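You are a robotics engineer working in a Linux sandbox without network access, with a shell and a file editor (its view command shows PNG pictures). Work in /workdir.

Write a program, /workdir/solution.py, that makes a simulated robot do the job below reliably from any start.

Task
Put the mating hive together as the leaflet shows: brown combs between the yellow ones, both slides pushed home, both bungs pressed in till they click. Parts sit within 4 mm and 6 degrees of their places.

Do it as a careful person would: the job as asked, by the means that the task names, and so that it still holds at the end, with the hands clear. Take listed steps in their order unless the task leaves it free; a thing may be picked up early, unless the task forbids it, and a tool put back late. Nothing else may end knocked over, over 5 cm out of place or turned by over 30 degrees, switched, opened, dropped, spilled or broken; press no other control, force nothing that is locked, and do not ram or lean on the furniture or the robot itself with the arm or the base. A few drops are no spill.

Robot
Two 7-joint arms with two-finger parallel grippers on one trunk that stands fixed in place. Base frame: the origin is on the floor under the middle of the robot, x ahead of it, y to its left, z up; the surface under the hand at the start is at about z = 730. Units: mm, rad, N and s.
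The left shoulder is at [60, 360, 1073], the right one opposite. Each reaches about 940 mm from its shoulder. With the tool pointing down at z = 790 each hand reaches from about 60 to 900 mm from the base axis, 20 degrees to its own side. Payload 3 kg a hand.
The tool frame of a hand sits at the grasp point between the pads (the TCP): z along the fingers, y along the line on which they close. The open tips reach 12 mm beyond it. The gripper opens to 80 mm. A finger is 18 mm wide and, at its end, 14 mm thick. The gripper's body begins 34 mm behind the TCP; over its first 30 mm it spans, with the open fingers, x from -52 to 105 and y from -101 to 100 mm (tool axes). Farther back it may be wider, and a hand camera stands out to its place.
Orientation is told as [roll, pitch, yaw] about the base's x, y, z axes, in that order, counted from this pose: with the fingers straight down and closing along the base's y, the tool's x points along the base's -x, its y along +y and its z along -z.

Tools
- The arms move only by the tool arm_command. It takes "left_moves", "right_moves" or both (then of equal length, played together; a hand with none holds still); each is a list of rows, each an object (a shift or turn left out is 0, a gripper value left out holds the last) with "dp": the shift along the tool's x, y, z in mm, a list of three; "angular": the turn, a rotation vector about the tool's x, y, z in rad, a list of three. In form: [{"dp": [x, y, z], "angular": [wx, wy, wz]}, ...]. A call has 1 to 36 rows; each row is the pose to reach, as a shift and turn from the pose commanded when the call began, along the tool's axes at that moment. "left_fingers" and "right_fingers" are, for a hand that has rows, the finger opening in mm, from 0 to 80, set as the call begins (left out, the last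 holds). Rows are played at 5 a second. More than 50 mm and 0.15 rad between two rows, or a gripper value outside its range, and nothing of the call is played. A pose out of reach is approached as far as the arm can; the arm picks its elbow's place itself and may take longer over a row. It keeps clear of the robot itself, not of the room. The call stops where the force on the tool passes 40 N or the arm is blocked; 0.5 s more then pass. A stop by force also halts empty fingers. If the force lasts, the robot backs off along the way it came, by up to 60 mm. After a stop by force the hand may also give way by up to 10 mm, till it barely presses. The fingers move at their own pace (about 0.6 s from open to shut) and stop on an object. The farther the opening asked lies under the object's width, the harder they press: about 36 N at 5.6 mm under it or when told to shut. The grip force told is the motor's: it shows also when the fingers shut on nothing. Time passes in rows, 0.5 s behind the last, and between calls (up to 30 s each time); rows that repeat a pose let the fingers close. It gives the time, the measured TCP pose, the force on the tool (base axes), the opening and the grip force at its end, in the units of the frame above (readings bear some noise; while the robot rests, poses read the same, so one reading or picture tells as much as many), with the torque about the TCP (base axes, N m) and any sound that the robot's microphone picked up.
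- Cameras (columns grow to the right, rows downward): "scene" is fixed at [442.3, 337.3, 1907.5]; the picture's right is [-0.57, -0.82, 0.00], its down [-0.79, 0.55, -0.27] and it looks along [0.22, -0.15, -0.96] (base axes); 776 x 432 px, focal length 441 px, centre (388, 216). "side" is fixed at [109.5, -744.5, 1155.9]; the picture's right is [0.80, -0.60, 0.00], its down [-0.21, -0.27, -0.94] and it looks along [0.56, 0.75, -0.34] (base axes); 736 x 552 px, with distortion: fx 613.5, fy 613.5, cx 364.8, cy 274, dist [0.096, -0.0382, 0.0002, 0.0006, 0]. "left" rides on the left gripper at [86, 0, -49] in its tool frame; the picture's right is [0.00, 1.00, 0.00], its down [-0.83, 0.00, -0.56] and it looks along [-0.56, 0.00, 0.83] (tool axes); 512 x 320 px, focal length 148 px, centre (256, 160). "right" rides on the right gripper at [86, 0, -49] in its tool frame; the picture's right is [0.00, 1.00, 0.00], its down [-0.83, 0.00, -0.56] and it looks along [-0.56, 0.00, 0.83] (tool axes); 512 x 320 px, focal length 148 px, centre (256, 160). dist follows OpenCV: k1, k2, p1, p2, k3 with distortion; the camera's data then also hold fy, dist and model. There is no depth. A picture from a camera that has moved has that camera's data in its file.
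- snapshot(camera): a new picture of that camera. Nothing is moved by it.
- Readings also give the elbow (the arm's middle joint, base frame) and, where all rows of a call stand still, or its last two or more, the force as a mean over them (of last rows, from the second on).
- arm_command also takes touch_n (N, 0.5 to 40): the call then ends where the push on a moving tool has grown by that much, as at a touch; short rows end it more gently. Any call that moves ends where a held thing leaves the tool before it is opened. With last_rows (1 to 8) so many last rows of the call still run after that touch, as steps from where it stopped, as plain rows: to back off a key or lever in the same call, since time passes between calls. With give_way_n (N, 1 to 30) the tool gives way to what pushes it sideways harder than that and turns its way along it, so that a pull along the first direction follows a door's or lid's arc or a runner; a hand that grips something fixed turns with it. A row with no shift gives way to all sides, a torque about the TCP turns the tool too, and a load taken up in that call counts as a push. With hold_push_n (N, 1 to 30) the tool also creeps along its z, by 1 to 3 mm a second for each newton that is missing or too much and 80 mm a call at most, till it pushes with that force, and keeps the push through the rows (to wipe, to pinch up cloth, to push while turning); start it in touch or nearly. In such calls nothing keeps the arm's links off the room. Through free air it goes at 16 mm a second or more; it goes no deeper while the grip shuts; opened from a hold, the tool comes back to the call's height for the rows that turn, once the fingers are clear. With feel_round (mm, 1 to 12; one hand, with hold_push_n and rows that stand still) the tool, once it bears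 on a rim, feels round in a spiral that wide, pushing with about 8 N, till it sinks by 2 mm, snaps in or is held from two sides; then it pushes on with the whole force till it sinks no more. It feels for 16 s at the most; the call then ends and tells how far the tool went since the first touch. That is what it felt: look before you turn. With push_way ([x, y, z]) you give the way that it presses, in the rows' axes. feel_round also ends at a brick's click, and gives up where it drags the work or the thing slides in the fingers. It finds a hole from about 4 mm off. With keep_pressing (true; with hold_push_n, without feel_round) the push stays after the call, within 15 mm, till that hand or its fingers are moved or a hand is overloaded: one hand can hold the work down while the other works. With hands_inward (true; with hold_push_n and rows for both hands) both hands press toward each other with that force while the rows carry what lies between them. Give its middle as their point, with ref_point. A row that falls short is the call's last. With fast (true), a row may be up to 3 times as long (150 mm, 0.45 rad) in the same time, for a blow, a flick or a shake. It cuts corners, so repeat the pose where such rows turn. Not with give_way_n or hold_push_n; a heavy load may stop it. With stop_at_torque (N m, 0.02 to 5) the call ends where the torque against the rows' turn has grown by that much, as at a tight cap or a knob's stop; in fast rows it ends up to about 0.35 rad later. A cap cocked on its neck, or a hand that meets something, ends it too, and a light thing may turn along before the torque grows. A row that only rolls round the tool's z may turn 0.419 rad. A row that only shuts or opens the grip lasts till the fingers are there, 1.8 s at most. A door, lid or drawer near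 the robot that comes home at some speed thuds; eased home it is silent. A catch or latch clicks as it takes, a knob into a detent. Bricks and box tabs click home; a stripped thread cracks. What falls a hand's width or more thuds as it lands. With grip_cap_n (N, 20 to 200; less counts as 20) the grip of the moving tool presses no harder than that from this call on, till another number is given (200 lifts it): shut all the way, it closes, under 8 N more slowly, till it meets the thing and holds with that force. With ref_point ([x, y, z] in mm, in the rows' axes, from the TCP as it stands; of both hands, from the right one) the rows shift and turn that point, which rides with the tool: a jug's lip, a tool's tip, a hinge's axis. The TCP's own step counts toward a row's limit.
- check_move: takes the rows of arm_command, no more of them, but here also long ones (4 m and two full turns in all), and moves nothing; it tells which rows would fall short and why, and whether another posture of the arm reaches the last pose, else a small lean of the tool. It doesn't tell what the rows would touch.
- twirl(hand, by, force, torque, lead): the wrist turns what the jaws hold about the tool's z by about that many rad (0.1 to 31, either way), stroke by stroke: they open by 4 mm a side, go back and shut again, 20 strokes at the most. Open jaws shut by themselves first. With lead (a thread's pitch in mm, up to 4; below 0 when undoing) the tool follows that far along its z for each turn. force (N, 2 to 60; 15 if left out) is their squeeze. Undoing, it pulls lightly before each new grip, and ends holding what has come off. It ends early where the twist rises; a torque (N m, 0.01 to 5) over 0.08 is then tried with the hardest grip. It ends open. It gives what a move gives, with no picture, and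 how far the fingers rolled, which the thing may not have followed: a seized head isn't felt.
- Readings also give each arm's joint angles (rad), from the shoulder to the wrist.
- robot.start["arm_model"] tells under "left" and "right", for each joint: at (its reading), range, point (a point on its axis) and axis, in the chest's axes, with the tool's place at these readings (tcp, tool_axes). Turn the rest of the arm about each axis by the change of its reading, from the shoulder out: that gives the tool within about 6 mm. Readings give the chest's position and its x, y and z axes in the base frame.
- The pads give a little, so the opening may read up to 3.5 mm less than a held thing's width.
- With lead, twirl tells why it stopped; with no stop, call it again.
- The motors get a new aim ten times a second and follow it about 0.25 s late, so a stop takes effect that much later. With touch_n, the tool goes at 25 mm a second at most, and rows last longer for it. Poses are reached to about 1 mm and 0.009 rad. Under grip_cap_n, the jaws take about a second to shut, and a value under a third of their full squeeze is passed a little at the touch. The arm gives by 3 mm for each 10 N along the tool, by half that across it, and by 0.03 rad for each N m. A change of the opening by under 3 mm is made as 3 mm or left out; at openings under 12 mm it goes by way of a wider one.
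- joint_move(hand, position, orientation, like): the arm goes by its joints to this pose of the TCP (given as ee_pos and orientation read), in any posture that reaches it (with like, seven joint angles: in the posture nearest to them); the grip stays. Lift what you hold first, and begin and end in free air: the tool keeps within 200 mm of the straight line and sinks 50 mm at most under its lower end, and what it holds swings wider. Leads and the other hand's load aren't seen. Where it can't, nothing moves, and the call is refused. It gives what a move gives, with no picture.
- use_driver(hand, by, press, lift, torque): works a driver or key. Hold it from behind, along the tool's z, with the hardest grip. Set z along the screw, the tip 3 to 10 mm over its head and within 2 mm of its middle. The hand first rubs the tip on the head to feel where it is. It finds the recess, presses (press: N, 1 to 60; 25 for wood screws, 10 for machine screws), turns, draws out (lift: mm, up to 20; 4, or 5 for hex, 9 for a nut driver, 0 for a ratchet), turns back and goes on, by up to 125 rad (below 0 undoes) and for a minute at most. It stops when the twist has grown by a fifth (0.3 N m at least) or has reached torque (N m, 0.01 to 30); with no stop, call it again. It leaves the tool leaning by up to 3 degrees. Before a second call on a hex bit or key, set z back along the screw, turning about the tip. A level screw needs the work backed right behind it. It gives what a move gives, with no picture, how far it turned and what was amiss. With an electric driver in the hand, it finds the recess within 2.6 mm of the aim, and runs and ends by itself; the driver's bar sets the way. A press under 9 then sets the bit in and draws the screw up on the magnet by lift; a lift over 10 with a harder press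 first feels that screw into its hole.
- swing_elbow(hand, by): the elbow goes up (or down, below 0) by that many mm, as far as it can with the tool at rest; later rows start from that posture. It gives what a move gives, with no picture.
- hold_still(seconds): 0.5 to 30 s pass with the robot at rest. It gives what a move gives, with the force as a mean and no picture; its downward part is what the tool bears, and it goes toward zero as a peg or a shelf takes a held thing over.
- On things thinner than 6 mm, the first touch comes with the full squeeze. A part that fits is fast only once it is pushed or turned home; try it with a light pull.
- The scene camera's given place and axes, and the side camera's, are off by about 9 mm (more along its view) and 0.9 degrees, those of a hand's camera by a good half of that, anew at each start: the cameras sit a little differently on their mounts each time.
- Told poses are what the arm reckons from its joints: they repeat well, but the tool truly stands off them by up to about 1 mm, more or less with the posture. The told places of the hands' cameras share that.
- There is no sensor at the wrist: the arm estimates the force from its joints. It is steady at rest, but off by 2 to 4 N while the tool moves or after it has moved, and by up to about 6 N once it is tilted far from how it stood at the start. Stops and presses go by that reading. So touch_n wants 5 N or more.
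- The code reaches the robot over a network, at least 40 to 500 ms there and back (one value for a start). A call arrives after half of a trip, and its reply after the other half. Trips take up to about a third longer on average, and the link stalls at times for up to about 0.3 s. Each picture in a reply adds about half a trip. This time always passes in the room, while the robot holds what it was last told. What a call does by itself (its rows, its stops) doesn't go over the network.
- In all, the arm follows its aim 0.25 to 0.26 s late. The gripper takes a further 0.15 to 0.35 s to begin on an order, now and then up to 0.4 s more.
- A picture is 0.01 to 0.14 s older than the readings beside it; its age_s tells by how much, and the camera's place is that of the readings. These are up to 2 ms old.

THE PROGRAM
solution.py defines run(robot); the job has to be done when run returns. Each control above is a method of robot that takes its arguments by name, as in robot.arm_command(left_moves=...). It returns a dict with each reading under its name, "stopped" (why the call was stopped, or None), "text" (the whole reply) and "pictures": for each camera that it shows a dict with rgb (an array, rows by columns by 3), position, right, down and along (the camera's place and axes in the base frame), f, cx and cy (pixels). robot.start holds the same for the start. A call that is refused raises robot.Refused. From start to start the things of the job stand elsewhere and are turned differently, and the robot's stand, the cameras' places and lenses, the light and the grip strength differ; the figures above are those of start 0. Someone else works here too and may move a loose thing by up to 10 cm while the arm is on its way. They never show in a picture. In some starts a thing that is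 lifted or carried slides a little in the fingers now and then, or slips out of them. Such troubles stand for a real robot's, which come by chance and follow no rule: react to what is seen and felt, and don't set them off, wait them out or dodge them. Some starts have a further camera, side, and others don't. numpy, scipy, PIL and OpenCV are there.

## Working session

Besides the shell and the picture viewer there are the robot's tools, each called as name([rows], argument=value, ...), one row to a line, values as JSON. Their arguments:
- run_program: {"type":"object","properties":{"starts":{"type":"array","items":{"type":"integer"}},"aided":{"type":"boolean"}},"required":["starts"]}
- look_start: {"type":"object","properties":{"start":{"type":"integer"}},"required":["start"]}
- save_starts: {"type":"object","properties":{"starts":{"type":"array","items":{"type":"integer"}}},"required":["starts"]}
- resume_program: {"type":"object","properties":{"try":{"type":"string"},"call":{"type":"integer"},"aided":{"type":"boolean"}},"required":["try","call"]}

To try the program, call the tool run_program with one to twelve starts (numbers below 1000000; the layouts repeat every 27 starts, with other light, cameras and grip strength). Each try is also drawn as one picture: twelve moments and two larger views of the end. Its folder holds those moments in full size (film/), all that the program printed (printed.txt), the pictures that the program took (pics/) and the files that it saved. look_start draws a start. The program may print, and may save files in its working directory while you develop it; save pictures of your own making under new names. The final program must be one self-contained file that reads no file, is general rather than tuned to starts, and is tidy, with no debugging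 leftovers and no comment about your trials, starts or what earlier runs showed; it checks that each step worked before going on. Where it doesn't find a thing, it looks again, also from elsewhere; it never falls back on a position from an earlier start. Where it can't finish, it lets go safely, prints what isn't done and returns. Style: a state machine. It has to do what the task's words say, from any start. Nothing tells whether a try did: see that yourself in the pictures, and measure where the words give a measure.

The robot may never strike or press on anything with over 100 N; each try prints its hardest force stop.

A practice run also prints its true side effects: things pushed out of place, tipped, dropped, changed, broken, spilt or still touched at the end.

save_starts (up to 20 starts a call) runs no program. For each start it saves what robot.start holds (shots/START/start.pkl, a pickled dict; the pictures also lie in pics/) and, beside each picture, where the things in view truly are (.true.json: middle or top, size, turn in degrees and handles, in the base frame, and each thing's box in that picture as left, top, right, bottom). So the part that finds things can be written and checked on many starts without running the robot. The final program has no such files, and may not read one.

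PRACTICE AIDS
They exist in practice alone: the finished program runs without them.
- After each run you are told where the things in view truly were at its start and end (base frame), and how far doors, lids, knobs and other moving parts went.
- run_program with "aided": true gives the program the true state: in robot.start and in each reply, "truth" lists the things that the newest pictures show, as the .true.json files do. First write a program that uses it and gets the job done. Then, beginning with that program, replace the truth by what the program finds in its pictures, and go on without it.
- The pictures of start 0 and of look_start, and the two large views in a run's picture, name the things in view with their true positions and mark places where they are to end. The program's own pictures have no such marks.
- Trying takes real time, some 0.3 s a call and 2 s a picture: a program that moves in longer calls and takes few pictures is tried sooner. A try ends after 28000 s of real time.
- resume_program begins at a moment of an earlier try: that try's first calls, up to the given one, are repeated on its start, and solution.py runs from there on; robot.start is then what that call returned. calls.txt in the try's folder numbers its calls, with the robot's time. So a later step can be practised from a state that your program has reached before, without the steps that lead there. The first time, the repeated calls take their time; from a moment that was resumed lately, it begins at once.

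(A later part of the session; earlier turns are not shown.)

```bash
cd /workdir; dev/lg 060_start325 280 80; ls runs/060_start325 runs/060_start325/film
```

```text
RELEASE [brown comb 3] #280 574s cpu88
     #281 576s l 4r {fingers: 20.0} [771.7, 6.3, 847.9] F[1.5, 0.1, 1.3] op20.0  
     #282 578s l 6r  [771.5, 6.6, 892.4] F[1.2, 1.4, -0.4] op20.0  
CHECK [brown comb 3] #282 578s cpu88
   see v[283, 284] body m0.75 w0.69 n1104 g0.7 d[-0.6  0.3 -0.1] 0.2deg err[ 0.4 -1.   0.4] yaw-79/-80 tilt0
   see v[283, 284] comb m0.81 w0.58 n105 g0.7 d[ 0.9  0.2 -0.4] 0.2deg err[ 0.6  0.2 -0.5] yaw100/100 tilt0
   miss comb out -0.4 aside 1.0 deg 0.2 True
   miss comb out -0.4 aside 1.0 deg 0.2 True
CHOOSE [brown comb 3] #284 578s cpu88
PLAN [yellow frame by the grid] #284 578s cpu88
   plan foundation left (640.7 355.2 748.0 y-108.0 l0.0) -> (776.8 -28.4 758.9 y100.1 l0.1) grip [  0.   0. 101.]  tilt 20
APPROACH [yellow frame by the grid] #284 578s cpu88
     #285 585s l 30r {fingers: 28.0} [644.0, 355.0, 924.9] F[2.1, -0.1, -0.3] op28.0  
   see v[286, 287] rack m0.73 w0.66 n314 g1.1 d[ 0.1  0.4 -0. ] 0.1deg err[-0.6  0.5  0.3] yaw-107/-108 tilt0
   see v[286, 287] foundation m0.81 w0.57 n88 g1.1 d[ 0.2 -0.1 -0.3] 0.2deg err[-0.   0.5 -0.3] yaw-108/-108 tilt0
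GRIP [yellow frame by the grid] #287 585s cpu88
     #288 587s l 6r  [643.7, 355.1, 882.7] F[0.6, 1.3, 1.0] op28.0  
   see v[289] rack m0.74 w0.67 n277 g0.8 d[-0.2  0.2 -0. ] 0.0deg err[-0.8  0.7  0.2] yaw-107/-108 tilt0
   see v[289] foundation m0.86 w0.59 n89 g0.8 d[-0.1 -0.1 -0.4] 0.1deg err[-0.4  0.6 -0.7] yaw-108/-108 tilt0
     #290 591s l 15r {touch_n: 9} [640.6, 356.0, 848.0] F[1.6, -0.3, 1.3] op28.0  
     #291 593s l 4r {fingers: 0.0} [640.6, 355.9, 848.0] F[1.4, -0.4, 1.3] op14.8  
CARRY [yellow frame by the grid] #291 593s cpu89
     #292 595s l 8r  [640.9, 355.5, 870.0] F[0.7, 0.1, -2.5] op14.8  
     #293 598s l 36r  [677.3, 253.8, 995.9] F[1.0, 2.8, 0.5] op0.0 [stopped in row 15 (left hand): the held thing left the tool; the commanded pose is now the measured one] 
yellow frame by the grid: the left arm stopped: stopped in row 15 (left hand): the held thing left the tool; the commanded pose is now the measured one
RECOVER [yellow frame by the grid] #293 598s cpu89
   TRUE [(foundation, [616.0, 279.0, 794.0], -108.0, 1), (foundation, [815.0, 290.0, 760.0], -145.0, 78)]
     #295 600s l 4r {fingers: 0.0} [677.3, 253.6, 995.7] F[0.2, 2.3, 0.2] op0.0  
     #296 602s l 4r {fingers: 30.0} [677.3, 253.6, 995.7] F[0.3, 2.3, 0.2] op30.0  
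SEARCH [yellow frame by the grid] #296 602s cpu89
   fallen v[298, 300, 302, 304] foundation (779.1 294.7 744.8 y-93.3 l89.5) m0.74 w0.64 p1.30 err[ 1.1  0.7 -0.8] yaw-93/-92 tilt90 True
   miss floor out -0.0 aside 0.0 deg 0.0 True
   miss gate out -0.0 aside 0.0 deg 0.0 True
   miss grid out 0.0 aside 0.0 deg 0.0 True
   miss feeder out 0.0 aside 0.0 deg 0.0 True
   miss comb out 0.0 aside 0.0 deg 0.0 True
   miss comb out 0.0 aside 0.0 deg 0.0 True
   miss comb out 0.0 aside 0.0 deg 0.0 True
   found foundation (779.1 294.7 744.8 y-93.3 l89.5) m0.74 w0.64 err[ 1.1  0.7 -0.8] yaw-93/-92 tilt90
CHOOSE [yellow frame by the grid] #304 620s cpu102
PLAN [yellow frame by the grid] #304 620s cpu102
   plan foundation left (615.9 279.6 748.0 y-107.9 l0.0) -> (776.8 -28.4 758.9 y100.1 l0.1) grip [  0.   0. 101.]  tilt 20
APPROACH [yellow frame by the grid] #304 620s cpu104
     #305 643s l 33r {fingers: 28.0} [618.2, 278.6, 925.1] F[2.2, 1.7, -0.4] op28.2  
   see v[306, 307] rack m0.75 w0.69 n339 g1.1 d[-0.1  0.1  0. ] 0.1deg err[-0.9  0.8  0.3] yaw-107/-108 tilt0
   see v[306, 307] foundation m0.75 w0.38 n100 g1.1 d[ 0.1 -0.1 -0.2] 0.3deg err[-0.1  0.6 -0.2] yaw-107/-108 tilt0
GRIP [yellow frame by the grid] #307 643s cpu105
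     #308 645s l 6r  [617.5, 279.2, 882.8] F[1.0, 2.2, 0.3] op28.2  
   see v[309] rack m0.73 w0.69 n322 g0.8 d[ 0.1 -0.  -0. ] 0.0deg err[-0.7  0.8  0.3] yaw-107/-108 tilt0
   see v[309] foundation m0.86 w0.58 n89 g0.8 d[ 0.  -0.1 -0.4] 0.2deg err[ 0.   0.5 -0.6] yaw-107/-108 tilt0
     #310 649s l 15r {touch_n: 9} [616.2, 279.4, 848.0] F[1.5, 0.9, 0.9] op28.2  
     #311 651s l 4r {fingers: 0.0} [616.0, 279.4, 847.9] F[1.3, 1.0, 1.2] op14.8  
CARRY [yellow frame by the grid] #311 651s cpu105
     #312 653s l 8r  [616.5, 279.5, 869.8] F[0.5, 1.6, -2.7] op14.8  
     #313 661s l 36r  [771.7, -16.1, 995.5] F[-0.3, 1.7, 0.0] op14.8  
     #314 662s l 4r  [777.2, -27.9, 976.1] F[0.0, -0.9, 1.8] op14.8  
INSERT [yellow frame by the grid] #314 662s cpu105
   see v[315, 316] foundation(held) m0.77 w0.70 n110 g0.7 d[-0.4  0.3 -0.3] 0.9deg err[-0.2 -0.3 -0.3] yaw100/100 tilt0
   see v[315, 316] body m0.78 w0.76 n480 g1.4 d[0.9 0.1 0.1] 0.1deg err[ 1.3 -0.9  0.5] yaw-79/-80 tilt0
     #317 668s l 23r {touch_n: 9} [777.9, -28.0, 877.4] F[1.3, 0.4, 0.8] op14.8  
     #318 669s l 2r {touch_n: 9} [777.8, -28.0, 877.2] F[2.0, 0.4, 0.8] op14.8  
   see v[319, 320] foundation(held) m0.80 w0.62 n78 g0.6 d[0. 0. 0.] 0.0deg err[ 0.5 -0.1 -0.2] yaw100/100 tilt1
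   see v[319, 320] body m0.75 w0.68 n547 g0.6 d[-0.3 -0.  -0.1] 0.0deg err[ 1.  -0.9  0.4] yaw-79/-80 tilt0
     #321 672s l 10r {touch_n: 8} [776.9, -27.4, 867.2] F[2.1, 0.8, 1.8] op14.8  
   see v[322, 323] foundation(held) m0.82 w0.65 n77 g0.6 d[-0.  0.  0.] 0.0deg err[-0.4 -0.5 -0.2] yaw100/100 tilt1
   see v[322, 323] body m0.75 w0.67 n514 g0.5 d[-0.1 -0.   0.1] 0.0deg err[ 1.  -1.   0.5] yaw-79/-80 tilt0
     #324 674s l 2r {touch_n: 7} [776.9, -27.5, 867.2] F[1.7, 0.7, 0.2] op14.8  
RELEASE [yellow frame by the grid] #324 674s cpu105
     #325 676s l 4r {fingers: 20.0} [776.9, -27.5, 867.2] F[1.7, 0.8, 0.5] op19.8  
     #326 678s l 7r  [774.0, -28.5, 918.8] F[1.1, -0.1, -1.4] op19.8  
CHECK [yellow frame by the grid] #326 678s cpu105
   see v[327, 328] body m0.78 w0.73 n675 g0.9 d[-0.  -0.1  0. ] 0.0deg err[ 0.9 -1.   0.5] yaw-79/-80 tilt0
   see v[327, 328] foundation m0.80 w0.56 n103 g0.9 d[1.  0.2 0. ] 0.2deg err[ 0.5 -0.2  0. ] yaw100/100 tilt0
   miss foundation out 0.0 aside 0.9 deg 0.2 True
   miss foundation out 0.0 aside 0.9 deg 0.2 True
CHOOSE [yellow frame by the grid] #328 678s cpu106
PLAN [yellow frame by the entrance] #328 678s cpu106
yellow frame by the entrance: no way to do it
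RECOVER [yellow frame by the entrance] #328 678s cpu225
   TRUE [(foundation, [778.0, -28.0, 805.0], 100.0, 0), (foundation, [824.0, 294.0, 746.0], -92.0, 90)]
runs/060_start325:
calls.txt
film
film.png
log.txt
pics
printed.txt
solution.py
state
views

runs/060_start325/film:
00_0s.png
01_25s.png
02_95s.png
03_123s.png
04_150s.png
05_213s.png
06_281s.png
07_348s.png
08_428s.png
09_535s.png
10_678s.png
11_786s.png
```

```bash
cd /workdir; cat src/h_job.py
```

```text
# ---------------------------------------------------------- the state machine

# Two rounds of the bench, as poses of the left hand (x, y, z, yaw, tilt); mirrored for the right one.
TOURS = ([(600, 300, 1080, 0, -15), (690, 170, 1060, -35, -5), (790, 300, 1050, 0, 3), (700, 400, 1050, -90, -15),
          (690, 500, 1060, 30, -8)],
         [(640, 110, 1040, 0, -12), (770, 130, 1050, -40, 12), (700, 280, 1040, 40, -10), (780, 430, 1050, 10, 5),
          (620, 450, 1040, -30, -18)])
PATIENCE = 8  # Setbacks in one step.
MOST_MOVES = 20  # Plans for one step.
TIME_LIMIT = 2400
NUDGES = np.array([(0, 0), (0, 0), (1, 0), (-1, 0), (0, 1), (0, -1), (1, 1), (-1, 1), (-1, -1), (1, -1),
                   (2, 0), (-2, 0), (0, 2), (0, -2)])
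PLAY = {"floor": 2.0, "feeder": 1.7, "roof": 1.9}


def vantage(hand, x, y, z, yaw, tilt):
    return tool_pose(x, y * SIDE[hand], z, yaw * SIDE[hand], tilt)


class State(Enum):
    SURVEY = auto()
    CHOOSE = auto()
    PLAN = auto()
    APPROACH = auto()
    GRIP = auto()
    DRAG = auto()
    PULL = auto()
    CARRY = auto()
    INSERT = auto()
    RELEASE = auto()
    PUSH = auto()
    CHECK = auto()
    REVIEW = auto()
    RECOVER = auto()
    SEARCH = auto()
    FINISH = auto()
    END = auto()


class Job:
    """Each state is a method of the same name that gives the next state."""

    def __init__(self, robot):
        self.arms, self.bench, self.steps = Arms(robot), Bench(), leaflet()
        self.step, self.move, self.origin, self.lost, self.likely = self.steps[0], None, None, None, []
        self.reviews, self.tours = ["roof", None], 0

    def run(self, state=State.SURVEY):
        while state is not State.END:
            try:
                state = getattr(self, state.name.lower())()
            except (Trouble, Lost, self.arms.robot.Refused) as setback:
                print(f"{self.step.name}: {setback}")
                self.step.setbacks += 1
                self.lost = getattr(setback, "thing", None)
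                hopeless = self.step.setbacks > PATIENCE + 3 * bool(self.bench.held)
                state = State.END if state is State.FINISH else State.FINISH if hopeless else State.RECOVER

    # Helpers

    def go(self, hand, end, opening, **options):
        """Takes a hand, with what it holds, to a pose by a clear route."""
        arms = self.arms
        load = self.bench.held if self.bench.held and self.bench.held.hand == hand else None
        if max(apart(arms.tool(hand), end)) < 1.5 and (load or abs(arms.opening(hand) - opening) < 3):
            return
        path = route(hand, arms.tool(hand), end, max(opening, arms.opening(hand)), self.bench.standing, load)
        if path is None:
            raise Trouble("no clear route")
        arms.travel(hand, *path, fingers=None if load else opening, **options)

    def park(self, hand):
        self.go(hand, vantage(hand, *PARKING), 80)
        if self.arms.wound_up(hand):
            self.arms.unwind(hand)
        self.arms.raise_elbow(hand)

    def unwind(self, hand):
        """Has a wound-up arm change its posture, high up and as much nearer to its shoulder as that takes."""
        arms = self.arms
        high = shift(z=max(TABLE + 300 - arms.tool(hand)[2, 3], 1)) @ arms.tool(hand)
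        inward = (vantage(hand, *PARKING) - high)[:3, 3] * [1, 1, 0]
        for _ in range(10):  # With a joint at its end, the arm climbs only bit by bit.
            if arms.tool(hand)[2, 3] > TABLE + 230 or arms.move(hand, high, pace=15) != OUT_OF_REACH:
                break
        for share in (0, 0.3, 0.6):
            arms.move(hand, shift(*inward * share) @ high, pace=15)
            if arms.tool(hand)[2, 3] < TABLE + 200 or arms.unwind(hand):
                break

    def reach(self, hand, end, opening):
        """Takes an empty hand to its next work, with the other one out of the way."""
        self.park(OTHER[hand])
        self.go(hand, end, opening)
        if self.arms.wound_up(hand):
            self.unwind(hand)
            self.go(hand, end, opening)
        self.arms.raise_elbow(hand)

    def rise(self, hand, height=HOVER, spare=0):
        arms, tool = self.arms, self.arms.tool(hand)
        path = [within_reach(hand, above(tool, z), 2 + spare * z / height) for z in (2, 25, height)]
        stopped = arms.move(hand, *path, pace=15)
        if stopped == OUT_OF_REACH and arms.wound_up(hand):
            self.unwind(hand)
        elif stopped:
            raise Trouble(f"the {hand} hand can't rise: {stopped}")

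    def look(self):
        return [self.arms.snapshot(hand) for hand in HANDS]

    def tour(self):
        """Views of the whole bench from the free hands, from other places than the last time."""
        views, held = [], self.bench.held
        hands = without(HANDS, held and held.hand)
        for hand in hands:
            self.park(hand)
        if held:
            self.withdraw()
            self.go(held.hand, shift(z=40) @ vantage(held.hand, *PARKING), 0, pace=25, spin=5)
        for hand in hands:
            for spot in TOURS[self.tours % 2]:
                self.go(hand, vantage(hand, *spot), 80)
                views.append(self.arms.snapshot(hand))
            self.park(hand)
        self.tours += 1
        return views

    def circle(self, spot, height, slant=1 / 3):
        """Views of one spot from all round it, from that height over it or as low as there is room."""
        hand, views = "left" if spot[1] > 0 else "right", []
        for twist_angle in (70, -10, -90, -170):
            turned = Posture(hand, tool_pose(max(spot[0], 560), *spot[1:])).twisted(twist_angle)
            ends = (within_reach(hand, turned @ shift(slant * z, 0, -z)) for z in range(int(height), 400, 15))
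            for end in itertools.islice((end for end in ends if hand_clear(hand, end, 80, self.bench.standing, 20)), 1):
                self.reach(hand, end, 80)
            views.append(self.arms.snapshot(hand))
        return views

    def hunt(self, thing, views, radius):
        """Searches these views for a part that may have fallen over, and looks from close by if they leave a doubt."""
        bench, last = self.bench, thing.pose
        certain = bench.find_fallen(thing, views, radius, self.likely)
        toppled_feeder = thing.kind == "feeder" and lean_of(thing.pose) > 20  # Its opening shows only from the side.
        if certain and thing.kind != "bung" and not toppled_feeder:
            return True
        views = self.circle(thing.middle, 30 + 1.2 * thing.shape.radius, 0.7 if toppled_feeder else 1 / 3)
        if bench.find_fallen(thing, views, 50, self.likely):
            return True
        bench.hand_over(thing, last)
        return False

    def holding(self, offset):
        """The tool pose that has the held thing at that offset from its place."""
        return self.move.place.at(offset) @ inverse(self.move.thing.pose)

    def watch(self, margin=0.22):
        """Measures the thing in hand and its host in the same pictures; gives how far out of its place it is."""
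        thing, hand, _, place, _ = self.move
        views = self.look()
        self.bench.measure_held(thing, views, margin)
        if place.host:
            self.bench.measure(place.host, views, (5, 3, 2))
        return place.miss(self.arms.tool(hand) @ thing.pose)[0]

    def align(self, offset):
        for _ in range(3):
            self.arms.travel(self.move.hand, self.holding(offset), pace=5, touch_n=9)
            self.watch()
            if max(apart(self.arms.aims[self.move.hand], self.holding(offset))) < 0.8:
                break

    def thread(self, first, last, aside):
        """Takes the thing in hand past a catch, trying a little to each side if it snags."""
        thing, hand, _, place, _ = self.move
        level = thing.kind == "floor"  # Its thin edge is stroked down over the slot till it finds it.
        across = np.array([UP, 0 * UP]) if level else turn("z", 25 * self.step.setbacks)[:2, :3]
        stroke = 2.5 * UP * level
        marks = ((first + 4, 1), (0.8 * first + 0.2 * last, 1), (0.2 * first + 0.8 * last, -1), (last, 0))
        for nudge in NUDGES[:4 if level else None] @ across * PLAY.get(thing.kind, 1.4):
            offsets = [place.outward * out + stroke * share + aside + nudge for out, share in marks]
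            self.align(offsets[0])
            touched = self.arms.move(hand, *map(self.holding, offsets), pace=1.5, touch_n=8)
            if touched:
                self.check_grip()
                self.arms.travel(hand, shift(*place.host.pose[:3, :3] @ place.outward * 3) @ self.arms.tool(hand), pace=2)
            if self.watch(0.1 if touched else 0.22) < last + (5 if level else 2.5) and not touched:
                return
        raise Trouble("it doesn't go in")

    def check_grip(self):
        if self.arms.opening(self.move.hand) < self.move.grip.width / 2:
            raise Trouble("the fingers are empty")

    def withdraw(self):
        """Eases the thing in hand out of where it is."""
        thing, hand = self.move[:2]
        tool, way = self.arms.tool(hand), 22 * UP
        if thing.kind == "floor":
            slot = self.steps[0].places(self.bench.all("body")[0])[0]
            out, aside = slot.miss(tool @ thing.pose)
            if -5 < out < 134 and np.linalg.norm(aside) < 7:
                way = slot.host.pose[:3, :3] @ slot.outward * (136 - out)
        self.arms.travel(hand, shift(*way) @ tool, pace=5)

    def let_go(self, thing, opening, host=None):
        hand = thing.hand
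        self.bench.hand_over(thing, self.arms.tool(hand) @ thing.pose, host=host)
        self.arms.fingers(hand, opening)

    def next_step(self):
        return next((step for step in self.steps if not step.done), None)

    # States

    def survey(self):
        wanted, views = Counter(step.kind for step in self.steps) + Counter(["body"]), []
        for _ in range(3):
            views += self.tour()
            self.bench.things = identify(views[-20:])
            missing = wanted - Counter(thing.kind for thing in self.bench.things)
            if not missing and all(thing.is_sure for thing in self.bench.things if thing.kind not in FRAMES):
                break
        if missing:
            print("Not found:", ", ".join(missing))
        Planner.edge = Finder(views, self.bench.things).edge()
        return State.FINISH if missing else State.CHOOSE

    def choose(self):
        step = self.next_step()
        if self.reviews and self.reviews[0] == (step and step.kind):
            return State.REVIEW
        self.step = step or self.step
        return State.PLAN if step else State.FINISH

    def plan(self):
        step = self.step
        step.plans += 1
        if step.setbacks > PATIENCE or step.plans > MOST_MOVES or self.arms.reply["clock"] > TIME_LIMIT:
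            return State.FINISH
        parts = [step.thing] if step.thing else without(self.bench.all(step.kind), *(other.thing for other in self.steps))
        body, places = self.bench.all("body")[0], step.places(self.bench.all(step.host)[0])
        things = without(self.bench.things, *self.bench.ousted(parts))
        planners = [Planner(part, things) for part in sorted(parts, key=lambda part: (bool(part.host), part.rests))]
        ideas = [lambda: step.entered() and step.pushes < 3 and planners[0].push(step.place()),
                 lambda: step.kind == "grid" and parts[0].host and Stands(body, things).better(step, parts[0], 1.5),
                 *(partial(planner.direct if planner.thing.host else planner.find, places) for planner in planners),
                 lambda: step.entered() and planners[0].push(step.place()),
                 lambda: planners[0].find(places) if planners[0].thing.host else planners[0].free_up(places),
                 lambda: (step.entered() or not step.thing) and Stands(body, things).better(step, planners[0].thing),
                 lambda: planners[0].make_room(places, Planner.salvage),
                 lambda: planners[0].slide(places),
                 lambda: planners[0].make_room(places, Planner.slide),
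                 lambda: not planners[0].thing.host and Stands(body, things).aside(step, planners[0].thing)]
        self.move = next(filter(None, (idea() for idea in ideas)), None)
        if self.move is None and max(step.misses()) < 7:
            print(f"{step.name}: it may be a little off its place, but can't be reached to mend that")
            step.accept()
            return State.CHOOSE
        if self.move is None:
            step.setbacks += 2
            raise Trouble("no way to do it")
        return {Transfer: State.APPROACH, Pull: State.PULL, Push: State.PUSH}[type(self.move)]

    def approach(self):
        thing, hand, grip, _, _ = self.move
        planned, kind, things = thing.pose, thing.kind, self.bench.things
        self.reach(hand, above(planned @ grip.taking, HOVER), grip.opening)
        views = self.look()
        self.bench.locate(thing, views)
        if thing.host and thing.host.kind == "rack":
            tell_apart(family(thing.host, things)[1:], views, things)
        return State.PLAN if thing.kind != kind or max(apart(planned, thing.pose)) > 5 else State.GRIP

    def grip(self):
        thing, hand, grip, place, track = self.move
        arms, planned = self.arms, thing.pose
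        arms.travel(hand, above(planned @ grip.taking, 28), pace=15)
        self.bench.locate(thing, [arms.snapshot(hand)], (4, 2))
        if apart(planned, thing.pose)[1] > 30:
            self.rise(hand, 45)
            return State.PLAN
        tool = thing.pose @ grip.taking
        arms.move(hand, above(tool, 28), above(tool, 2), tool, pace=3, touch_n=9)
        if max(apart(arms.tool(hand), tool)) > 2.5 or not -4 < arms.fingers(hand, 0) - grip.width < 4 + abs(grip.cant) / 2:
            thing.failed_grips.append((hand, grip))
            raise Lost(thing) if len(thing.failed_grips) % 2 == 0 else Trouble("the fingers didn't get hold of the part")
        if track:
            return State.DRAG
        self.origin = place if thing.host and thing.host.kind in ("body", "crown") else present_place(thing)
        self.bench.hand_over(thing, gripped(inverse(arms.tool(hand)) @ thing.pose, grip), hand)
        return State.CARRY

    def drag(self):
        thing, hand, grip, _, track = self.move
        # Scraping over the bench would shake the floor slide out, so once that is in the body is lifted a little.
        lift, tools = shift(z=12 if self.steps[0].thing else 2), [pose @ grip.pose for pose in track]
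        try:
            self.arms.travel(hand, lift @ self.arms.tool(hand), *(lift @ tool for tool in tools), pace=10, spin=2.5)
            self.arms.travel(hand, tools[-1], pace=3)
        finally:
            reached = self.arms.tool(hand) @ inverse(grip.pose)
            self.bench.relocate(thing, on_table(*reached[:2, 3], yaw_of(reached)))
        self.arms.fingers(hand, grip.opening)
        self.rise(hand)
        self.bench.measure(thing, self.look(), (10, 6, 3, 2))
        return State.PLAN

    def pull(self):
        thing, hand, point, press, way = self.move
        arms, planned = self.arms, thing.pose
        self.reach(hand, above(press, HOVER), 0)
        self.bench.measure(thing, self.look())
        if max(apart(planned, thing.pose)) > 5:
            return State.PLAN
        moved = (thing.middle - apply(planned, thing.shape.middle)) * [1, 1, 0]
        arms.travel(hand, shift(*moved) @ press, pace=12)
        if not arms.move(hand, shift(*moved - 24 * UP) @ press, pace=1.2, touch_n=7):
            raise Lost(thing)
        start = arms.tool(hand)
        arms.move(hand, shift(*way - moved) @ start, pace=6, hold_push_n=12, push_way=(start[:3, :3].T @ -UP).tolist())
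        poses = towed(thing, point + moved, (arms.tool(hand) - start)[:3, 3] * [1, 1, 0])
        thing.pose, thing.rests = laid_flat(thing, poses[-1]), True
        self.rise(hand)
        self.bench.measure(thing, self.look(), (12, 6, 3, 2), [poses[0], laid_flat(thing, poses[len(poses) // 2])])
        return State.PLAN

    def carry(self):
        _, hand, grip, place, _ = self.move
        self.withdraw()
        self.go(hand, within_reach(hand, shift(z=SAG) @ self.holding(place.way[0])), grip.width, pace=25, spin=5)
        return State.INSERT

    def insert(self):
        thing, hand, _, place, _ = self.move
        arms, end = self.arms, place.way[-1] @ place.outward
        out = self.watch(margin=0)
        if place.catches:
            before = place.outward * (place.catches[0][0] + 4)
            arms.travel(hand, *map(self.holding, [*place.way[:-1][:2], before]), pace=5, touch_n=9)
        for first, out in place.catches:
            # The roof has to pass the crown board, which may lie a little off the body, before it meets the body.
            crown = thing.kind == "roof" and first > 15 and next(step for step in self.steps if step.kind == "crown")
            self.thread(first, out, crown.place().miss(crown.thing.pose)[1] if crown else 0)
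        early = out > end + 9 and arms.move(hand, self.holding(place.outward * (end + 6)), pace=5, touch_n=10)
        if early and place.host:
            raise Trouble("it stops short of its place")
        firm = thing.kind == "gate" and bool(place.host)
        if not early:
            arms.move(hand, self.holding(place.outward * (end or (-8 if firm else -1.5))), pace=1.2, touch_n=16 if firm else 7)
        self.check_grip()
        return State.RELEASE

    def release(self):
        thing, hand, grip, place, _ = self.move
        self.let_go(thing, letting_go(thing, grip, place), place.host)
        if not place.host:
            thing.pose, thing.rests = place.settled, place is not self.origin or stands_on_bench(place.pose)
        elif place.host.kind == self.step.host:
            self.step.thing, self.step.pushes = thing, 0
        self.rise(hand, 45)
        return State.PLAN if self.step.entered() else State.CHECK

    def push(self):
        thing, hand, poke = self.move
        step, arms, place = self.step, self.arms, self.step.place()

        def tool(out):
            return place.host.pose @ shift(*place.outward * out) @ poke

        self.reach(hand, above(tool(max(step.misses()[0], 0) + 9), 45), 0)
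        self.bench.locate(thing, self.look(), place=place)
        if step.seated():
            step.accept()
            return State.CHOOSE
        if not step.entered():
            raise Trouble("it isn't in its way in")
        start, clicks = tool(max(step.misses()[0], 0) + 9), arms.clicks
        step.pushes += 1
        arms.travel(hand, above(start, 45), above(start, 2), start, pace=5, touch_n=9)
        if thing.kind == "floor":
            arms.move(hand, tool(-3), pace=2, touch_n=12)
        else:
            for depth, pace in ((5, 2), (10, 2), (15, 2), (20, 2), (30, 1 + step.pushes * 2)):
                if arms.move(hand, tool(-depth), pace=pace) or arms.clicks > clicks:
                    break
            step.clicked |= arms.clicks > clicks
        arms.travel(hand, tool(9), above(tool(9), 45), pace=8, fingers=None)
        thing.pose = place.host.pose @ place.pose
        return State.CHECK

    def check(self):
        thing, step = self.move.thing, self.step
        if not (thing.host and thing.host.kind == step.host):
            self.bench.locate(thing, self.look(), (8, 5, 3, 2))
            return State.CHOOSE
        views = self.look()
        self.bench.locate(thing, views, place=step.place())
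        if not step.seated():
            self.rise(self.move.hand, 50)
            self.bench.locate(thing, views + self.look(), place=step.place())
        if not step.seated():
            raise Trouble("it isn't home")
        step.accept()
        return State.CHOOSE

    def review(self):
        """Looks over the parts that later work can shift, before the roof goes on and at the end."""
        body, kinds = self.bench.all("body")[0], ("floor", "crown" if self.reviews.pop(0) else "roof")
        x, y, _ = apply(body.pose, [0, -50, 0])
        hand = "left" if y > 20 else "right"
        self.reach(hand, within_reach(hand, tool_pose(x, y, TABLE + 235, yaw_of(body.pose) + 90, 5)), 80)
        views = self.look()
        for step in self.steps:
            if step.done and step.kind in kinds:
                self.bench.locate(step.thing, views, place=step.place())
                if step.seated(0.7):
                    step.accept()
                else:
                    step.done, step.pushes = False, 0
        return State.CHOOSE

    def recover(self):
        arms, held = self.arms, self.bench.held
        self.likely = []
        if self.step.kind == "roof" and not self.step.thing:  # The crown board may have shifted into its way.
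            self.reviews = ["roof", None]
        if held and arms.fingers(held.hand, 0) < self.move.grip.width / 2:
            self.let_go(held, 30)
            self.lost, self.likely = held, [self.origin, self.move.place]
        elif held and not self.lost and (self.step.setbacks % 2 == 0 or self.step.setbacks > PATIENCE):
            held.failed_grips.append((held.hand, self.move.grip))
            self.move = self.move._replace(place=self.origin)
        for hand in without(HANDS, self.bench.held and self.bench.held.hand):
            if arms.tool(hand)[2, 3] < TABLE + 230:
                if isinstance(self.move, Transfer) and 2 < arms.opening(hand) < self.move.grip.opening - 3:
                    arms.fingers(hand, min(arms.opening(hand) + 8, self.move.grip.opening))
                self.rise(hand, spare=5 * self.step.setbacks)
        for hand in filter(arms.wound_up, HANDS):
            if self.bench.held and held.hand == hand and held.kind == "floor":
                self.withdraw()
            self.unwind(hand)
        if self.bench.held:
            return State.SEARCH if self.lost else State.CARRY
        return State.SEARCH if self.lost or self.step.setbacks % 2 == 0 else State.CHOOSE

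    def search(self):
        """Looks for a lost thing from here, then from all round it; failing that, looks at everything again."""
        lost, bench, dropped = self.lost, self.bench, bool(self.likely)
        may_lie = lost and lost.kind in PARTS and not bench.held
        found = lost and not (dropped or may_lie and lost.failed_grips) and bench.find_again(lost, self.look(), 170, 0.5)
        if may_lie and not found:
            found = self.hunt(lost, self.circle(np.r_[lost.middle[:2], TABLE], 200 + lost.shape.radius), 200)
        if not found:
            views = self.tour()
            for thing in [thing for thing in bench.standing if not thing.host and thing is not lost]:
                try:
                    bench.measure(thing, nearest_views(views, thing, 5))
                except Lost:
                    bench.find_again(thing, views, 170, 0.4)
            if lost and not (self.hunt(lost, views, 450) if may_lie else bench.find_again(lost, views, 450, 0.4)):
                raise Lost(lost)
        if dropped:
            self.step.claim(lost, bench.all(self.step.host)[0])
        for step in self.steps:
            step.done = step.done and step.seated(0.7)
        return State.CARRY if bench.held else State.CHOOSE

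    def finish(self):
        for step in self.steps:
            if not step.done:
                print("Not done:", step.name)
        held = self.bench.held
        if held:
            hand, tool = held.hand, self.arms.tool(held.hand)
            lowest = apply(tool @ held.pose, held.shape.corners)[:, 2].min()
            self.arms.move(hand, shift(z=TABLE - lowest) @ tool, pace=4, touch_n=7)
            self.let_go(held, self.move.grip.opening)
            self.rise(hand)
        for hand in HANDS:
            self.park(hand)
        return State.END
```

```bash
cd /workdir; sed -n 1,380p src/f_plan.py
```

```text
# ------------------------------------------------------------------ planning

@dataclass(eq=False)
class Grip:
    """The tool's pose in a thing's frame, the thing's width there, and how wide the fingers come to it.

    A canted grip takes a plate at a slant, and the jaws turn the plate in line as it is lifted."""
    pose: np.ndarray
    width: float
    opening: float
    cost: float
    cant: float = 0.0

    @cached_property
    def taking(self):
        return self.pose @ turn("x", self.cant)

    @cached_property
    def corners(self):
        """The corners of the open hand, in the thing's frame."""
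        return np.vstack([apply(pose, shape.corners) for shape, pose in hand_bodies(self.pose, self.opening)])


Transfer = namedtuple("Transfer", "thing hand grip place track", defaults=[None])
Pull = namedtuple("Pull", "thing hand point press way")
Push = namedtuple("Push", "thing hand poke")
FLIPS = (np.eye(4), HALF_TURN)
HOVER = 70.0
LAST_RESORT = 100.0  # The cost of a grip that is taken only if no other one reaches.
SAG = 8.0  # Room under a carried thing for it to slide into.
TIPS = {"gate": -76, "bung": 17}  # How far out of an attitude of rest a part can be let go, to tip into it.
SPOTS = np.array(sorted(itertools.product(range(590, 760, 30), range(-560, 561, 40), [TABLE + 140]),
                        key=lambda spot: np.hypot(3 * (spot[0] - 600), spot[1])))
SLOT_WAYS = {"rack": ((108, 0), [(9, 2)]), "block": ((30, 0), [(20, 14)])}


class Place:
    """Where a thing is to go: a pose on a host (or on the bench), and the way in as shifts from it.

    A plain number stands for a shift outward.  The catches are the stretches on which the thing could snag.
    A thing that is let go leaning tips into the settled pose."""

    def __init__(self, host, pose, way=(10, 0), catches=(), outward=UP, settled=None):
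        self.host, self.pose, self.catches = host, pose, catches
        self.settled = pose if settled is None else settled
        self.outward = np.array(outward, float)
        self.way = [self.outward * offset if np.isscalar(offset) else np.array(offset, float) for offset in way]

    def at(self, offset=(0, 0, 0)):
        return (self.host.pose if self.host else np.eye(4)) @ shift(*offset) @ self.pose

    def miss(self, pose):
        """How far out of this place a thing at that pose is, and how far to the side of the way in."""
        offset = (self.host.pose[:3, :3].T if self.host else np.eye(3)) @ (pose - self.at())[:3, 3]
        return offset @ self.outward, offset - offset @ self.outward * self.outward


def present_place(thing):
    """The place in which a thing stands, for putting it back."""
    if not thing.host:
        return Place(None, thing.pose)
    return Place(thing.host, inverse(thing.host.pose) @ thing.pose, *SLOT_WAYS[thing.host.kind])


def pinch(x, y, tip, yaw, tilt):
    """The tool pose that has the fingers' lowest corner at that height."""
    angle = np.radians(tilt)
    return tool_pose(x, y, tip + 12.6 * np.cos(angle) + 9.5 * abs(np.sin(angle)), yaw, tilt)


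def poking(point, way, tool):
    """The pose, turned like tool, at which shut fingertips that come that way touch the point."""
    edge = apply(tool, [9.5 * np.clip(10 * tool[:3, 0] @ way, -1, 1), 0, 12])
    return shift(*(point - edge)) @ tool


def fan(x, y, tip, yaw, width, opening, tilts=(0, 10, 20, 30), cost=0.0):
    """Grips from above, with the hand tilted either way."""
    return [Grip(pinch(x, y, tip, yaw + side, way * tilt), width, opening, cost + 0.5 * (tilt / 30) ** 2)
            for tilt in tilts for way in (1, -1)[:1 + (tilt > 0)] for side in (0, 180)]


def slanted(x, z, lean, width, opening, cost=0.0, turned=np.eye(4)):
    """The two grips that close along y, with the hand leaning by that angle."""
    return [Grip(turned @ tool_pose(x, 0, z, 0, lean) @ flip, width, opening, cost) for flip in FLIPS]


def round_rim(half, height, width, opening, inset=8, sides=30):
    """Grips on the two faces of a plate, all round its rim."""
    grips = []
    for y, z in set(itertools.product((-1, 0, 1), repeat=2)) - {(0, 0)}:
        depth, spread = (inset, 60) if y and z else (inset - 4, sides)
        anchor = shift(0, y * (half - depth), height / 2 + z * (height / 2 - depth)) @ turn("x", np.degrees(np.arctan2(-y, z)))
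        for lean in range(-spread, spread + 1, 15):
            grips += slanted(0, 0, lean, width, opening, abs(lean) / 100, anchor @ turn("z", 90))
    return grips


def canted(grips, *angles):
    return [replace(grip, cost=grip.cost + angle / 30, cant=way * angle) for grip in grips for angle in angles for way in (-1, 1)]


def by_lugs():
    """Grips on a lug of a frame that lies flat."""
    return [grip for end in (-1, 1) for face in (-1, 1) for lean, out, up in ((20, 64.5, 7.6), (30, 65.5, 8.2), (40, 66.2, 8.3))
            for grip in slanted(0, 0, end * lean, 10, 26, lean / 60,
                                shift(face * up, end * out, 87) @ turn("y", 90 * face) @ turn("z", -90))]


GRIPS = {
    "body": [grip for y in (-62, 62) for x in (-88, -45, 0, 36, 90) for grip in fan(x, y, 88, 0, 14, 36, (0, 15), abs(x) / 200)]
    + [grip for y in (-62, 62) for x in (-86, 86) for grip in fan(x, y, 101, 0, 14, 36, (28, 40), LAST_RESORT + 8)]
    + [grip for x in (-129, 129) for y in (-32, 0, 32) for grip in fan(x, y, 101, 90, 14, 36, (0, 15, 28, 40), LAST_RESORT)],
    "floor": [Grip(tool_pose(0, -24.5, 17, 90, tilt), 22.6, 45, (tilt - 22) / 20) for tilt in (22, 27)]
    + fan(0, -20.5, 4, 90, 22.6, 45, (0,), 1.0),
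    "gate": [grip for lean in (5, 15, 25, 35, 45, 55, 70, 90, 110)
             for grip in slanted(-18.5, 70 if lean < 30 else 67, lean, 15.2, 34, 0.5 * ((lean - 25) / 30) ** 2)]
    + [replace(grip, pose=turn("y", -90) @ grip.pose) for grip in fan(65.5, 0, 3.5, 90, 17, 34, (0, 12, 24, 34), 2)],
    "grid": fan(0, 0, 82, 90, 3.8, 24),
    "feeder": fan(0, 0, 78, 0, 8, 30, (0, 8, 16, 24)),
    "comb": fan(0, 0, 77, 90, 16, 28, (0, 10, 20, 28, 35)) + fan(0, 0, 83, 90, 16, 22.5, cost=1.0),
    "foundation": fan(0, 0, 85.5, 90, 16, 28, (0, 10, 20, 28, 35)) + fan(0, 0, 85.5, 90, 16, 22.5, cost=1.0),
    "crown": fan(0, 0, 11.5, 0, 14.6, 40) + fan(0, 0, 11.5, 90, 54, 78, cost=0.2),
    "bung": [grip for yaw in range(0, 180, 30) for grip in fan(0, 0, 10.5, yaw, 33.6, 56, (0, 15, 28))],
    "roof": fan(0, 0, 70, 0, 17.6, 42, (0, 10, 20, 30)),
}
# For a part that has fallen over: further grips, and the attitudes in which it can rest halfway to upright.
RESCUES = {
    "gate": ([grip for x, z, opening in ((0, 58, 76), (0, 64, 68), (5, 28, 70)) for lean in range(-132, 130, 12)
              for grip in slanted(x, z, lean, 59.6, opening, (76 - opening) / 20)]
             + [replace(grip, cost=grip.cost + 1) for grip in round_rim(29.8, 74, 4, 26)], [turn("y", GATE_RESTS[1])]),
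    "grid": (round_rim(54, 104, 3.8, 26, 10), [turn("x", 90), turn("x", -90), turn("x", 180)]),
    "feeder": (round_rim(51, 98.4, 46.2, 68, 12) + [grip for way in (-1, 1) for lean in (36, 42, 50)
                                                    for grip in slanted(way * 3, 92, way * lean, 8, 28)],
               [turn("x", 90), turn("x", -90)]),
    "bung": ([grip for yaw in range(0, 360, 30) for lean in (42, 48, 62, 75, 90, 105, 120, 133)
              for grip in slanted(0, 0, lean, 33.6, 56, 0, shift(z=16 if lean < 90 else 7) @ turn("z", yaw)
                                  @ turn("y", -lean) @ shift(z=3) @ turn("y", lean))]
             + [grip for yaw in range(0, 180, 15) for grip in fan(0, 0, 13, yaw, 33.6, 44, (0, 20), 1.0)]
             + [replace(grip, pose=shift(z=22.4) @ turn("x", 180) @ grip.pose)
                for yaw in range(0, 180, 15) for grip in fan(0, 0, 3, yaw, 33.6, 48, (0, 15, 30), 1.0)], [turn("y", 90)]),
    **dict.fromkeys(FRAMES, (round_rim(50, 92, 15.4, 32) + by_lugs() + fan(0, 0, 87.5, 90, 16, 26, cost=1.0),
                             [turn("x", 82.4), turn("x", -82.4)])),
}
CANTED = {"grid": canted(round_rim(54, 104, 3.8, 32, 11, 45), 20, 32, 44),
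          "feeder": canted(round_rim(51, 98.4, 46.2, 78, 11, 45), 20, 28),
          **dict.fromkeys(FRAMES, canted(round_rim(50, 92, 15.4, 46, 11, 45), 20, 30, 40))}
# Where shut fingertips can press on a part to draw it in, from its middle, and at what cost.
DRAWS = {"roof": [(x, y, abs(x) / 60 + abs(y) / 4) for x in (0, -70, 70, -120, 120) for y in (0, -50, 50)],
         "crown": [(x, y, abs(x) / 60) for x in (0, -112, 112) for y in (-52, 52)]}
# Where shut fingertips can push a part home, in the axes of its host and from its origin, and at what cost.
POKES = {"floor": [(poking(np.array([x, y, z]), np.array([0, 1, 0]), tool_pose(0, 0, 0, 90 + yaw, tilt) @ flip),
                    abs(x) / 50 + abs(yaw) / 40 + abs(tilt - 28) / 30)
                   for x, y, z in ((0, -30.7, 11), (-50, -7.3, 9), (50, -7.3, 9))
                   for yaw in (0, -20, 20) for tilt in (16, 28, 36) for flip in FLIPS],
         "bung": [(poking(22.4 * UP, -UP, tool_pose(0, 0, 0, yaw, tilt)), abs(tilt) / 40)
                  for yaw in range(0, 360, 30) for tilt in (0, -15, 15, -28, 28)]}


def gap(one, pose, other, other_pose, limit):
    """The distance between two shapes, or the limit if they are farther apart."""
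    relative = inverse(other_pose) @ pose
    if np.linalg.norm(apply(relative, one.middle) - other.middle) > one.radius + other.radius + limit:
        return limit
    least = limit
    for source, target, T in ((one, other, relative), (other, one, inverse(relative))):
        points = apply(T, source.shell)
        points = points[((points > target.low - limit - 4) & (points < target.high + limit + 4)).all(1)]
        if not len(points):
            break
        least = min(least, target.distance(points).min())
    return least


def shape_clear(shape, pose, things, margin):
    return all(gap(shape, pose, thing.shape, thing.pose, margin) >= margin for thing in things)


def bench_clear(shape, pose, margin):
    if apply(pose, shape.corners)[:, 2].min() > TABLE + margin:
        return True
    x, _, z = apply(pose, np.vstack([shape.corners, shape.shell])).T
    return not ((z < TABLE + margin) & (x > Planner.edge - margin - 4)).any()


def hand_clear(hand, tool, opening, things, margin=0.5):
    """Whether the fingers keep that margin from the bench and the things, and the arm a wider one."""
    for shape, pose in hand_bodies(tool, opening):
        room = margin if shape is FINGER else margin + 2.5
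        if not (bench_clear(shape, pose, room) and shape_clear(shape, pose, things, room)):
            return False
    centres, radii = Posture(hand, tool).balls()
    return all(thing.shape.is_clear_of(apply(inverse(thing.pose), centres), radii + margin)
               for thing in things if apply(thing.pose, thing.shape.corners)[:, 2].max() > (centres[:, 2] - radii).min())


def effort(hand, *tools):
    """The worst strain in these poses; infinite if the arm can't take one of them."""
    worst = 0.0
    for tool in tools:
        posture = tool[2, 2] < -0.3 and Posture(hand, tool)
        if not (posture and posture.feasible):
            return np.inf
        worst = max(worst, posture.strain)
    return worst


def winding(hand, start, end):
    """By how many degrees the wrist turns between two poses."""
    return abs(Posture(hand, end).twist - Posture(hand, start).twist)


def above(tool, height):
    """The pose from which a hand comes down to this one; a tilted hand goes the last bit along its fingers."""
    steep = tool[2, 2] > -0.75 or abs(tool[2, 1]) > 0.15
    return shift(z=height) @ tool @ shift(z=-20 if steep else -7 * (tool[2, 2] > -0.97))


def shaft_clear(hand, tool, opening, things):
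    """Whether a hand can come down to this pose."""
    shaft = [tool] + [above(tool, z) for z in (2, 10, 20, 40, HOVER, 110)]
    return all(hand_clear(hand, pose, opening, things) for pose in shaft)


def letting_go(thing, grip, place):
    """The opening at which a hand lets go."""
    return grip.width + 4 if thing.kind in FRAMES and place.host else grip.opening


def family(thing, things):
    """A thing with all that it carries."""
    return [thing] + [member for guest in things if guest.host is thing for member in family(guest, things)]


def without(things, *unwanted):
    return [thing for thing in things if thing not in unwanted]


class Planner:
    """Finds ways to move one thing, with all that it carries, among the others."""

    edge = -np.inf  # The x of the bench's near edge, as the survey has found it.

    def __init__(self, thing, things, fallen=False, pose=None):
        grips, attitudes = RESCUES[thing.kind] if fallen else ([], [])
        self.thing, self.grips, self.tip = thing, GRIPS[thing.kind] + grips, TIPS.get(thing.kind, 0) * fallen
        self.fallen, self.attitudes = fallen, attitudes + [turn("y", GATE_RESTS[0] if thing.kind == "gate" else 0)]
        self.pose, self.things, self.members = thing.pose if pose is None else pose, things, family(thing, things)
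        self.others, self.canted = without(things, *self.members), CANTED.get(thing.kind, []) * (fallen and not thing.host)

    def copies(self, pose):
        """The thing and its guests as they would stand with the thing at that pose."""
        moved, copies = pose @ inverse(self.thing.pose), {}
        for member in self.members:
            copies[member] = Thing(member.kind, moved @ member.pose, host=copies.get(member.host))
        return list(copies.values())

    def options(self, poses, among=None):
        """The hands and grips whose arm can hold the thing in all these poses, easiest first."""
        if among is None:
            among = [(1.5 * self.thing.failed_grips.count((hand, grip)), hand, grip) for hand in HANDS for grip in self.grips]
        lowest = min(poses, key=lambda pose: pose[2, 3])[2]
        rated = [(max(cost, grip.cost + effort(hand, *(pose @ grip.pose for pose in poses))), hand, grip)
                 for cost, hand, grip in among if (grip.corners @ lowest[:3]).min() + lowest[3] > TABLE]
        return sorted((option for option in rated if option[0] < np.inf), key=lambda option: option[0])

    def takes(self, pose, among=None):
        return self.options([pose, shift(z=HOVER) @ pose], among)

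    @cached_property
    def holds(self):
        """The hands and grips whose arm can reach the thing where it is."""
        tools, failed = [(grip, self.pose @ grip.taking) for grip in self.canted], self.thing.failed_grips
        rated = [(grip.cost + effort(hand, tool, above(tool, HOVER)) + 1.5 * failed.count((hand, grip)), hand, grip)
                 for grip, tool in tools for hand in HANDS if tool[2, 2] < -0.3]
        return self.takes(self.pose) + [option for option in rated if option[0] < np.inf]

    def puts(self, place, among=None):
        return self.options([place.at(offset) for offset in place.way], among)

    def can_take(self, hand, grip, pose):
        return shaft_clear(hand, pose @ grip.taking, grip.opening, self.others + self.copies(pose))

    def can_put(self, hand, grip, place):
        end = place.at(place.way[-1])
        shares = () if place.settled is place.pose else (0.2, 0.4, 0.6)
        falling = [Thing(self.thing.kind, between(place.pose, place.settled, share)) for share in shares]
        if self.thing.kind == "gate" and place.host and place.host.kind == "body" and (grip.pose @ CAMERA)[0, 3] > 0:
            return False  # The wall would hide the gate from the hand's camera.
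        return (shaft_clear(hand, end @ grip.pose, letting_go(self.thing, grip, place), self.others + self.copies(end) + falling)
                and all(hand_clear(hand, place.at(offset) @ grip.pose, grip.width, self.others) for offset in place.way))

    def way_free(self, place):
        """Whether the thing itself has room on its way in."""
        hive = place.host and (place.host.host or place.host)
        strangers = without(self.others, *family(hive, self.others)) if hive else self.others
        return all(shape_clear(member.shape, member.pose, strangers, 3 if place.host else 14)
                   for offset in place.way for member in self.copies(place.at(offset)))

    def beginnings(self):
        """The hands and grips that can take the thing from where it is."""
        return (option for option in self.holds if self.can_take(*option[1:], self.pose))

    def endings(self, places):
        """The hands and grips that can put the thing in one of these places."""
        found, options = set(), [(*option, place) for place in filter(self.way_free, places) for option in self.puts(place)]
        for cost, hand, grip, place in sorted(options, key=lambda option: option[0]):
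            if (hand, grip) not in found and self.can_put(hand, grip, place):
                found.add((hand, grip))
                yield cost, hand, grip

    def direct(self, places):
        """The easiest transfer with one grip to any of these places, or None."""
        can_take = lru_cache(None)(partial(self.can_take, pose=self.pose))
        options = [(cost + winding(hand, self.pose @ grip.pose, place.at() @ grip.pose) / 300, hand, grip, place)
                   for place in places if self.way_free(place) for cost, hand, grip in self.puts(place, self.holds)]
        for _, hand, grip, place in sorted(options, key=lambda option: option[0]):
            if can_take(hand, grip) and self.can_put(hand, grip, place):
                return Transfer(self.thing, hand, grip, place)
        return None

    def spots(self):
        """Groups of places in which the thing could be set down, the handiest first."""
        rests = [resting(self.thing.kind, attitude) for attitude in self.attitudes]
        if self.thing.kind == "grid":
            return ([Place(block, slot @ flip @ rest, *SLOT_WAYS["block"]) for rest in rests for flip in FLIPS]
                    for block in self.others if block.kind == "block" for slot in BLOCK_SLOTS)
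        spots = SPOTS[abs(SPOTS[:, 1]) <= 320][:60]
        if self.fallen:  # To turn a part over, the hand needs room on two sides.
            room = np.min([other.shape.distance(apply(inverse(other.pose), SPOTS)) for other in self.others], 0)
            spots = np.vstack([SPOTS[room > 115][::2][:12], spots])
        rests = [turn("z", yaw) @ rest for rest in rests for yaw in range(0, 360, 30)]
        brink = self.edge + (15 if self.canted else 30)
        return ([Place(None, on_table(x, y, 0) @ rest) for rest in rests
                 if x + apply(rest, self.thing.shape.corners)[:, 0].min() > brink] for x, y, _ in spots)

    def arrivals(self, place):
        """A place of rest, and if there are any, the places from which the thing tips into it."""
        if not self.tip or place.pose[2, 0] > 0.5:
            return [place]
        tip, corners = turn("y", self.tip), self.thing.shape.corners
        pivot = corners[apply(place.pose @ tip, corners)[:, 2].argmin()]
        spins = range(0, 360, 30) if self.thing.kind == "bung" and place.pose[2, 0] < -0.5 else [0]  # A bung is round.
        return [place] + [Place(None, place.pose @ about(pivot, tip) @ turn("z", spin), settled=place.pose) for spin in spins]

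    def rests(self, places, beginnings=None):
        """Free places, in reach of one of these beginnings, from which one grip takes the thing to one of these places."""
        endings = list(self.endings(places[:24]))
        for group in self.spots() if endings else ():
            rated = []
            for place in group:
                in_reach = beginnings is None or any(self.puts(arrival, beginnings) for arrival in self.arrivals(place))
                if in_reach and (place.host or self.way_free(place)):
                    options = self.takes(place.at(), endings)[:12]
                    costs = (cost for cost, *option in options if self.can_take(*option, place.at()))
                    rated.append((next(costs, np.inf), place))
            yield from (place for cost, place in sorted(rated, key=lambda pair: pair[0]) if cost < 1.8)

    def relay(self, places):
        """A transfer to a place from which the thing can be taken on, or None."""
        beginnings = list(self.beginnings())
        rests = itertools.islice(self.rests(places, beginnings), 60 if beginnings else 0)
        for place in itertools.chain.from_iterable(map(self.arrivals, rests)):
            for _, hand, grip in self.puts(place, beginnings)[:6]:
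                if self.can_put(hand, grip, place):
                    return Transfer(self.thing, hand, grip, place)
        return None

    def push(self, place):
        """The easiest way to push the thing home in that place, or None."""
        seat = place.host.pose @ shift(*place.pose[:3, 3])
        start = shift(*(max(place.miss(self.thing.pose)[0], 0) + 9) * place.host.pose[:3, :3] @ place.outward) @ seat
        rated = [(cost + effort(hand, seat @ poke, above(start @ poke, 45)), hand, poke)
                 for hand in HANDS for poke, cost in POKES[self.thing.kind]]
        for cost, hand, poke in sorted(rated, key=lambda option: option[0]):
            if (cost < np.inf and shaft_clear(hand, start @ poke, 0, self.others + [self.thing])
                    and hand_clear(hand, seat @ poke, 0, self.others)):
                return Push(self.thing, hand, inverse(place.host.pose) @ seat @ poke)
```

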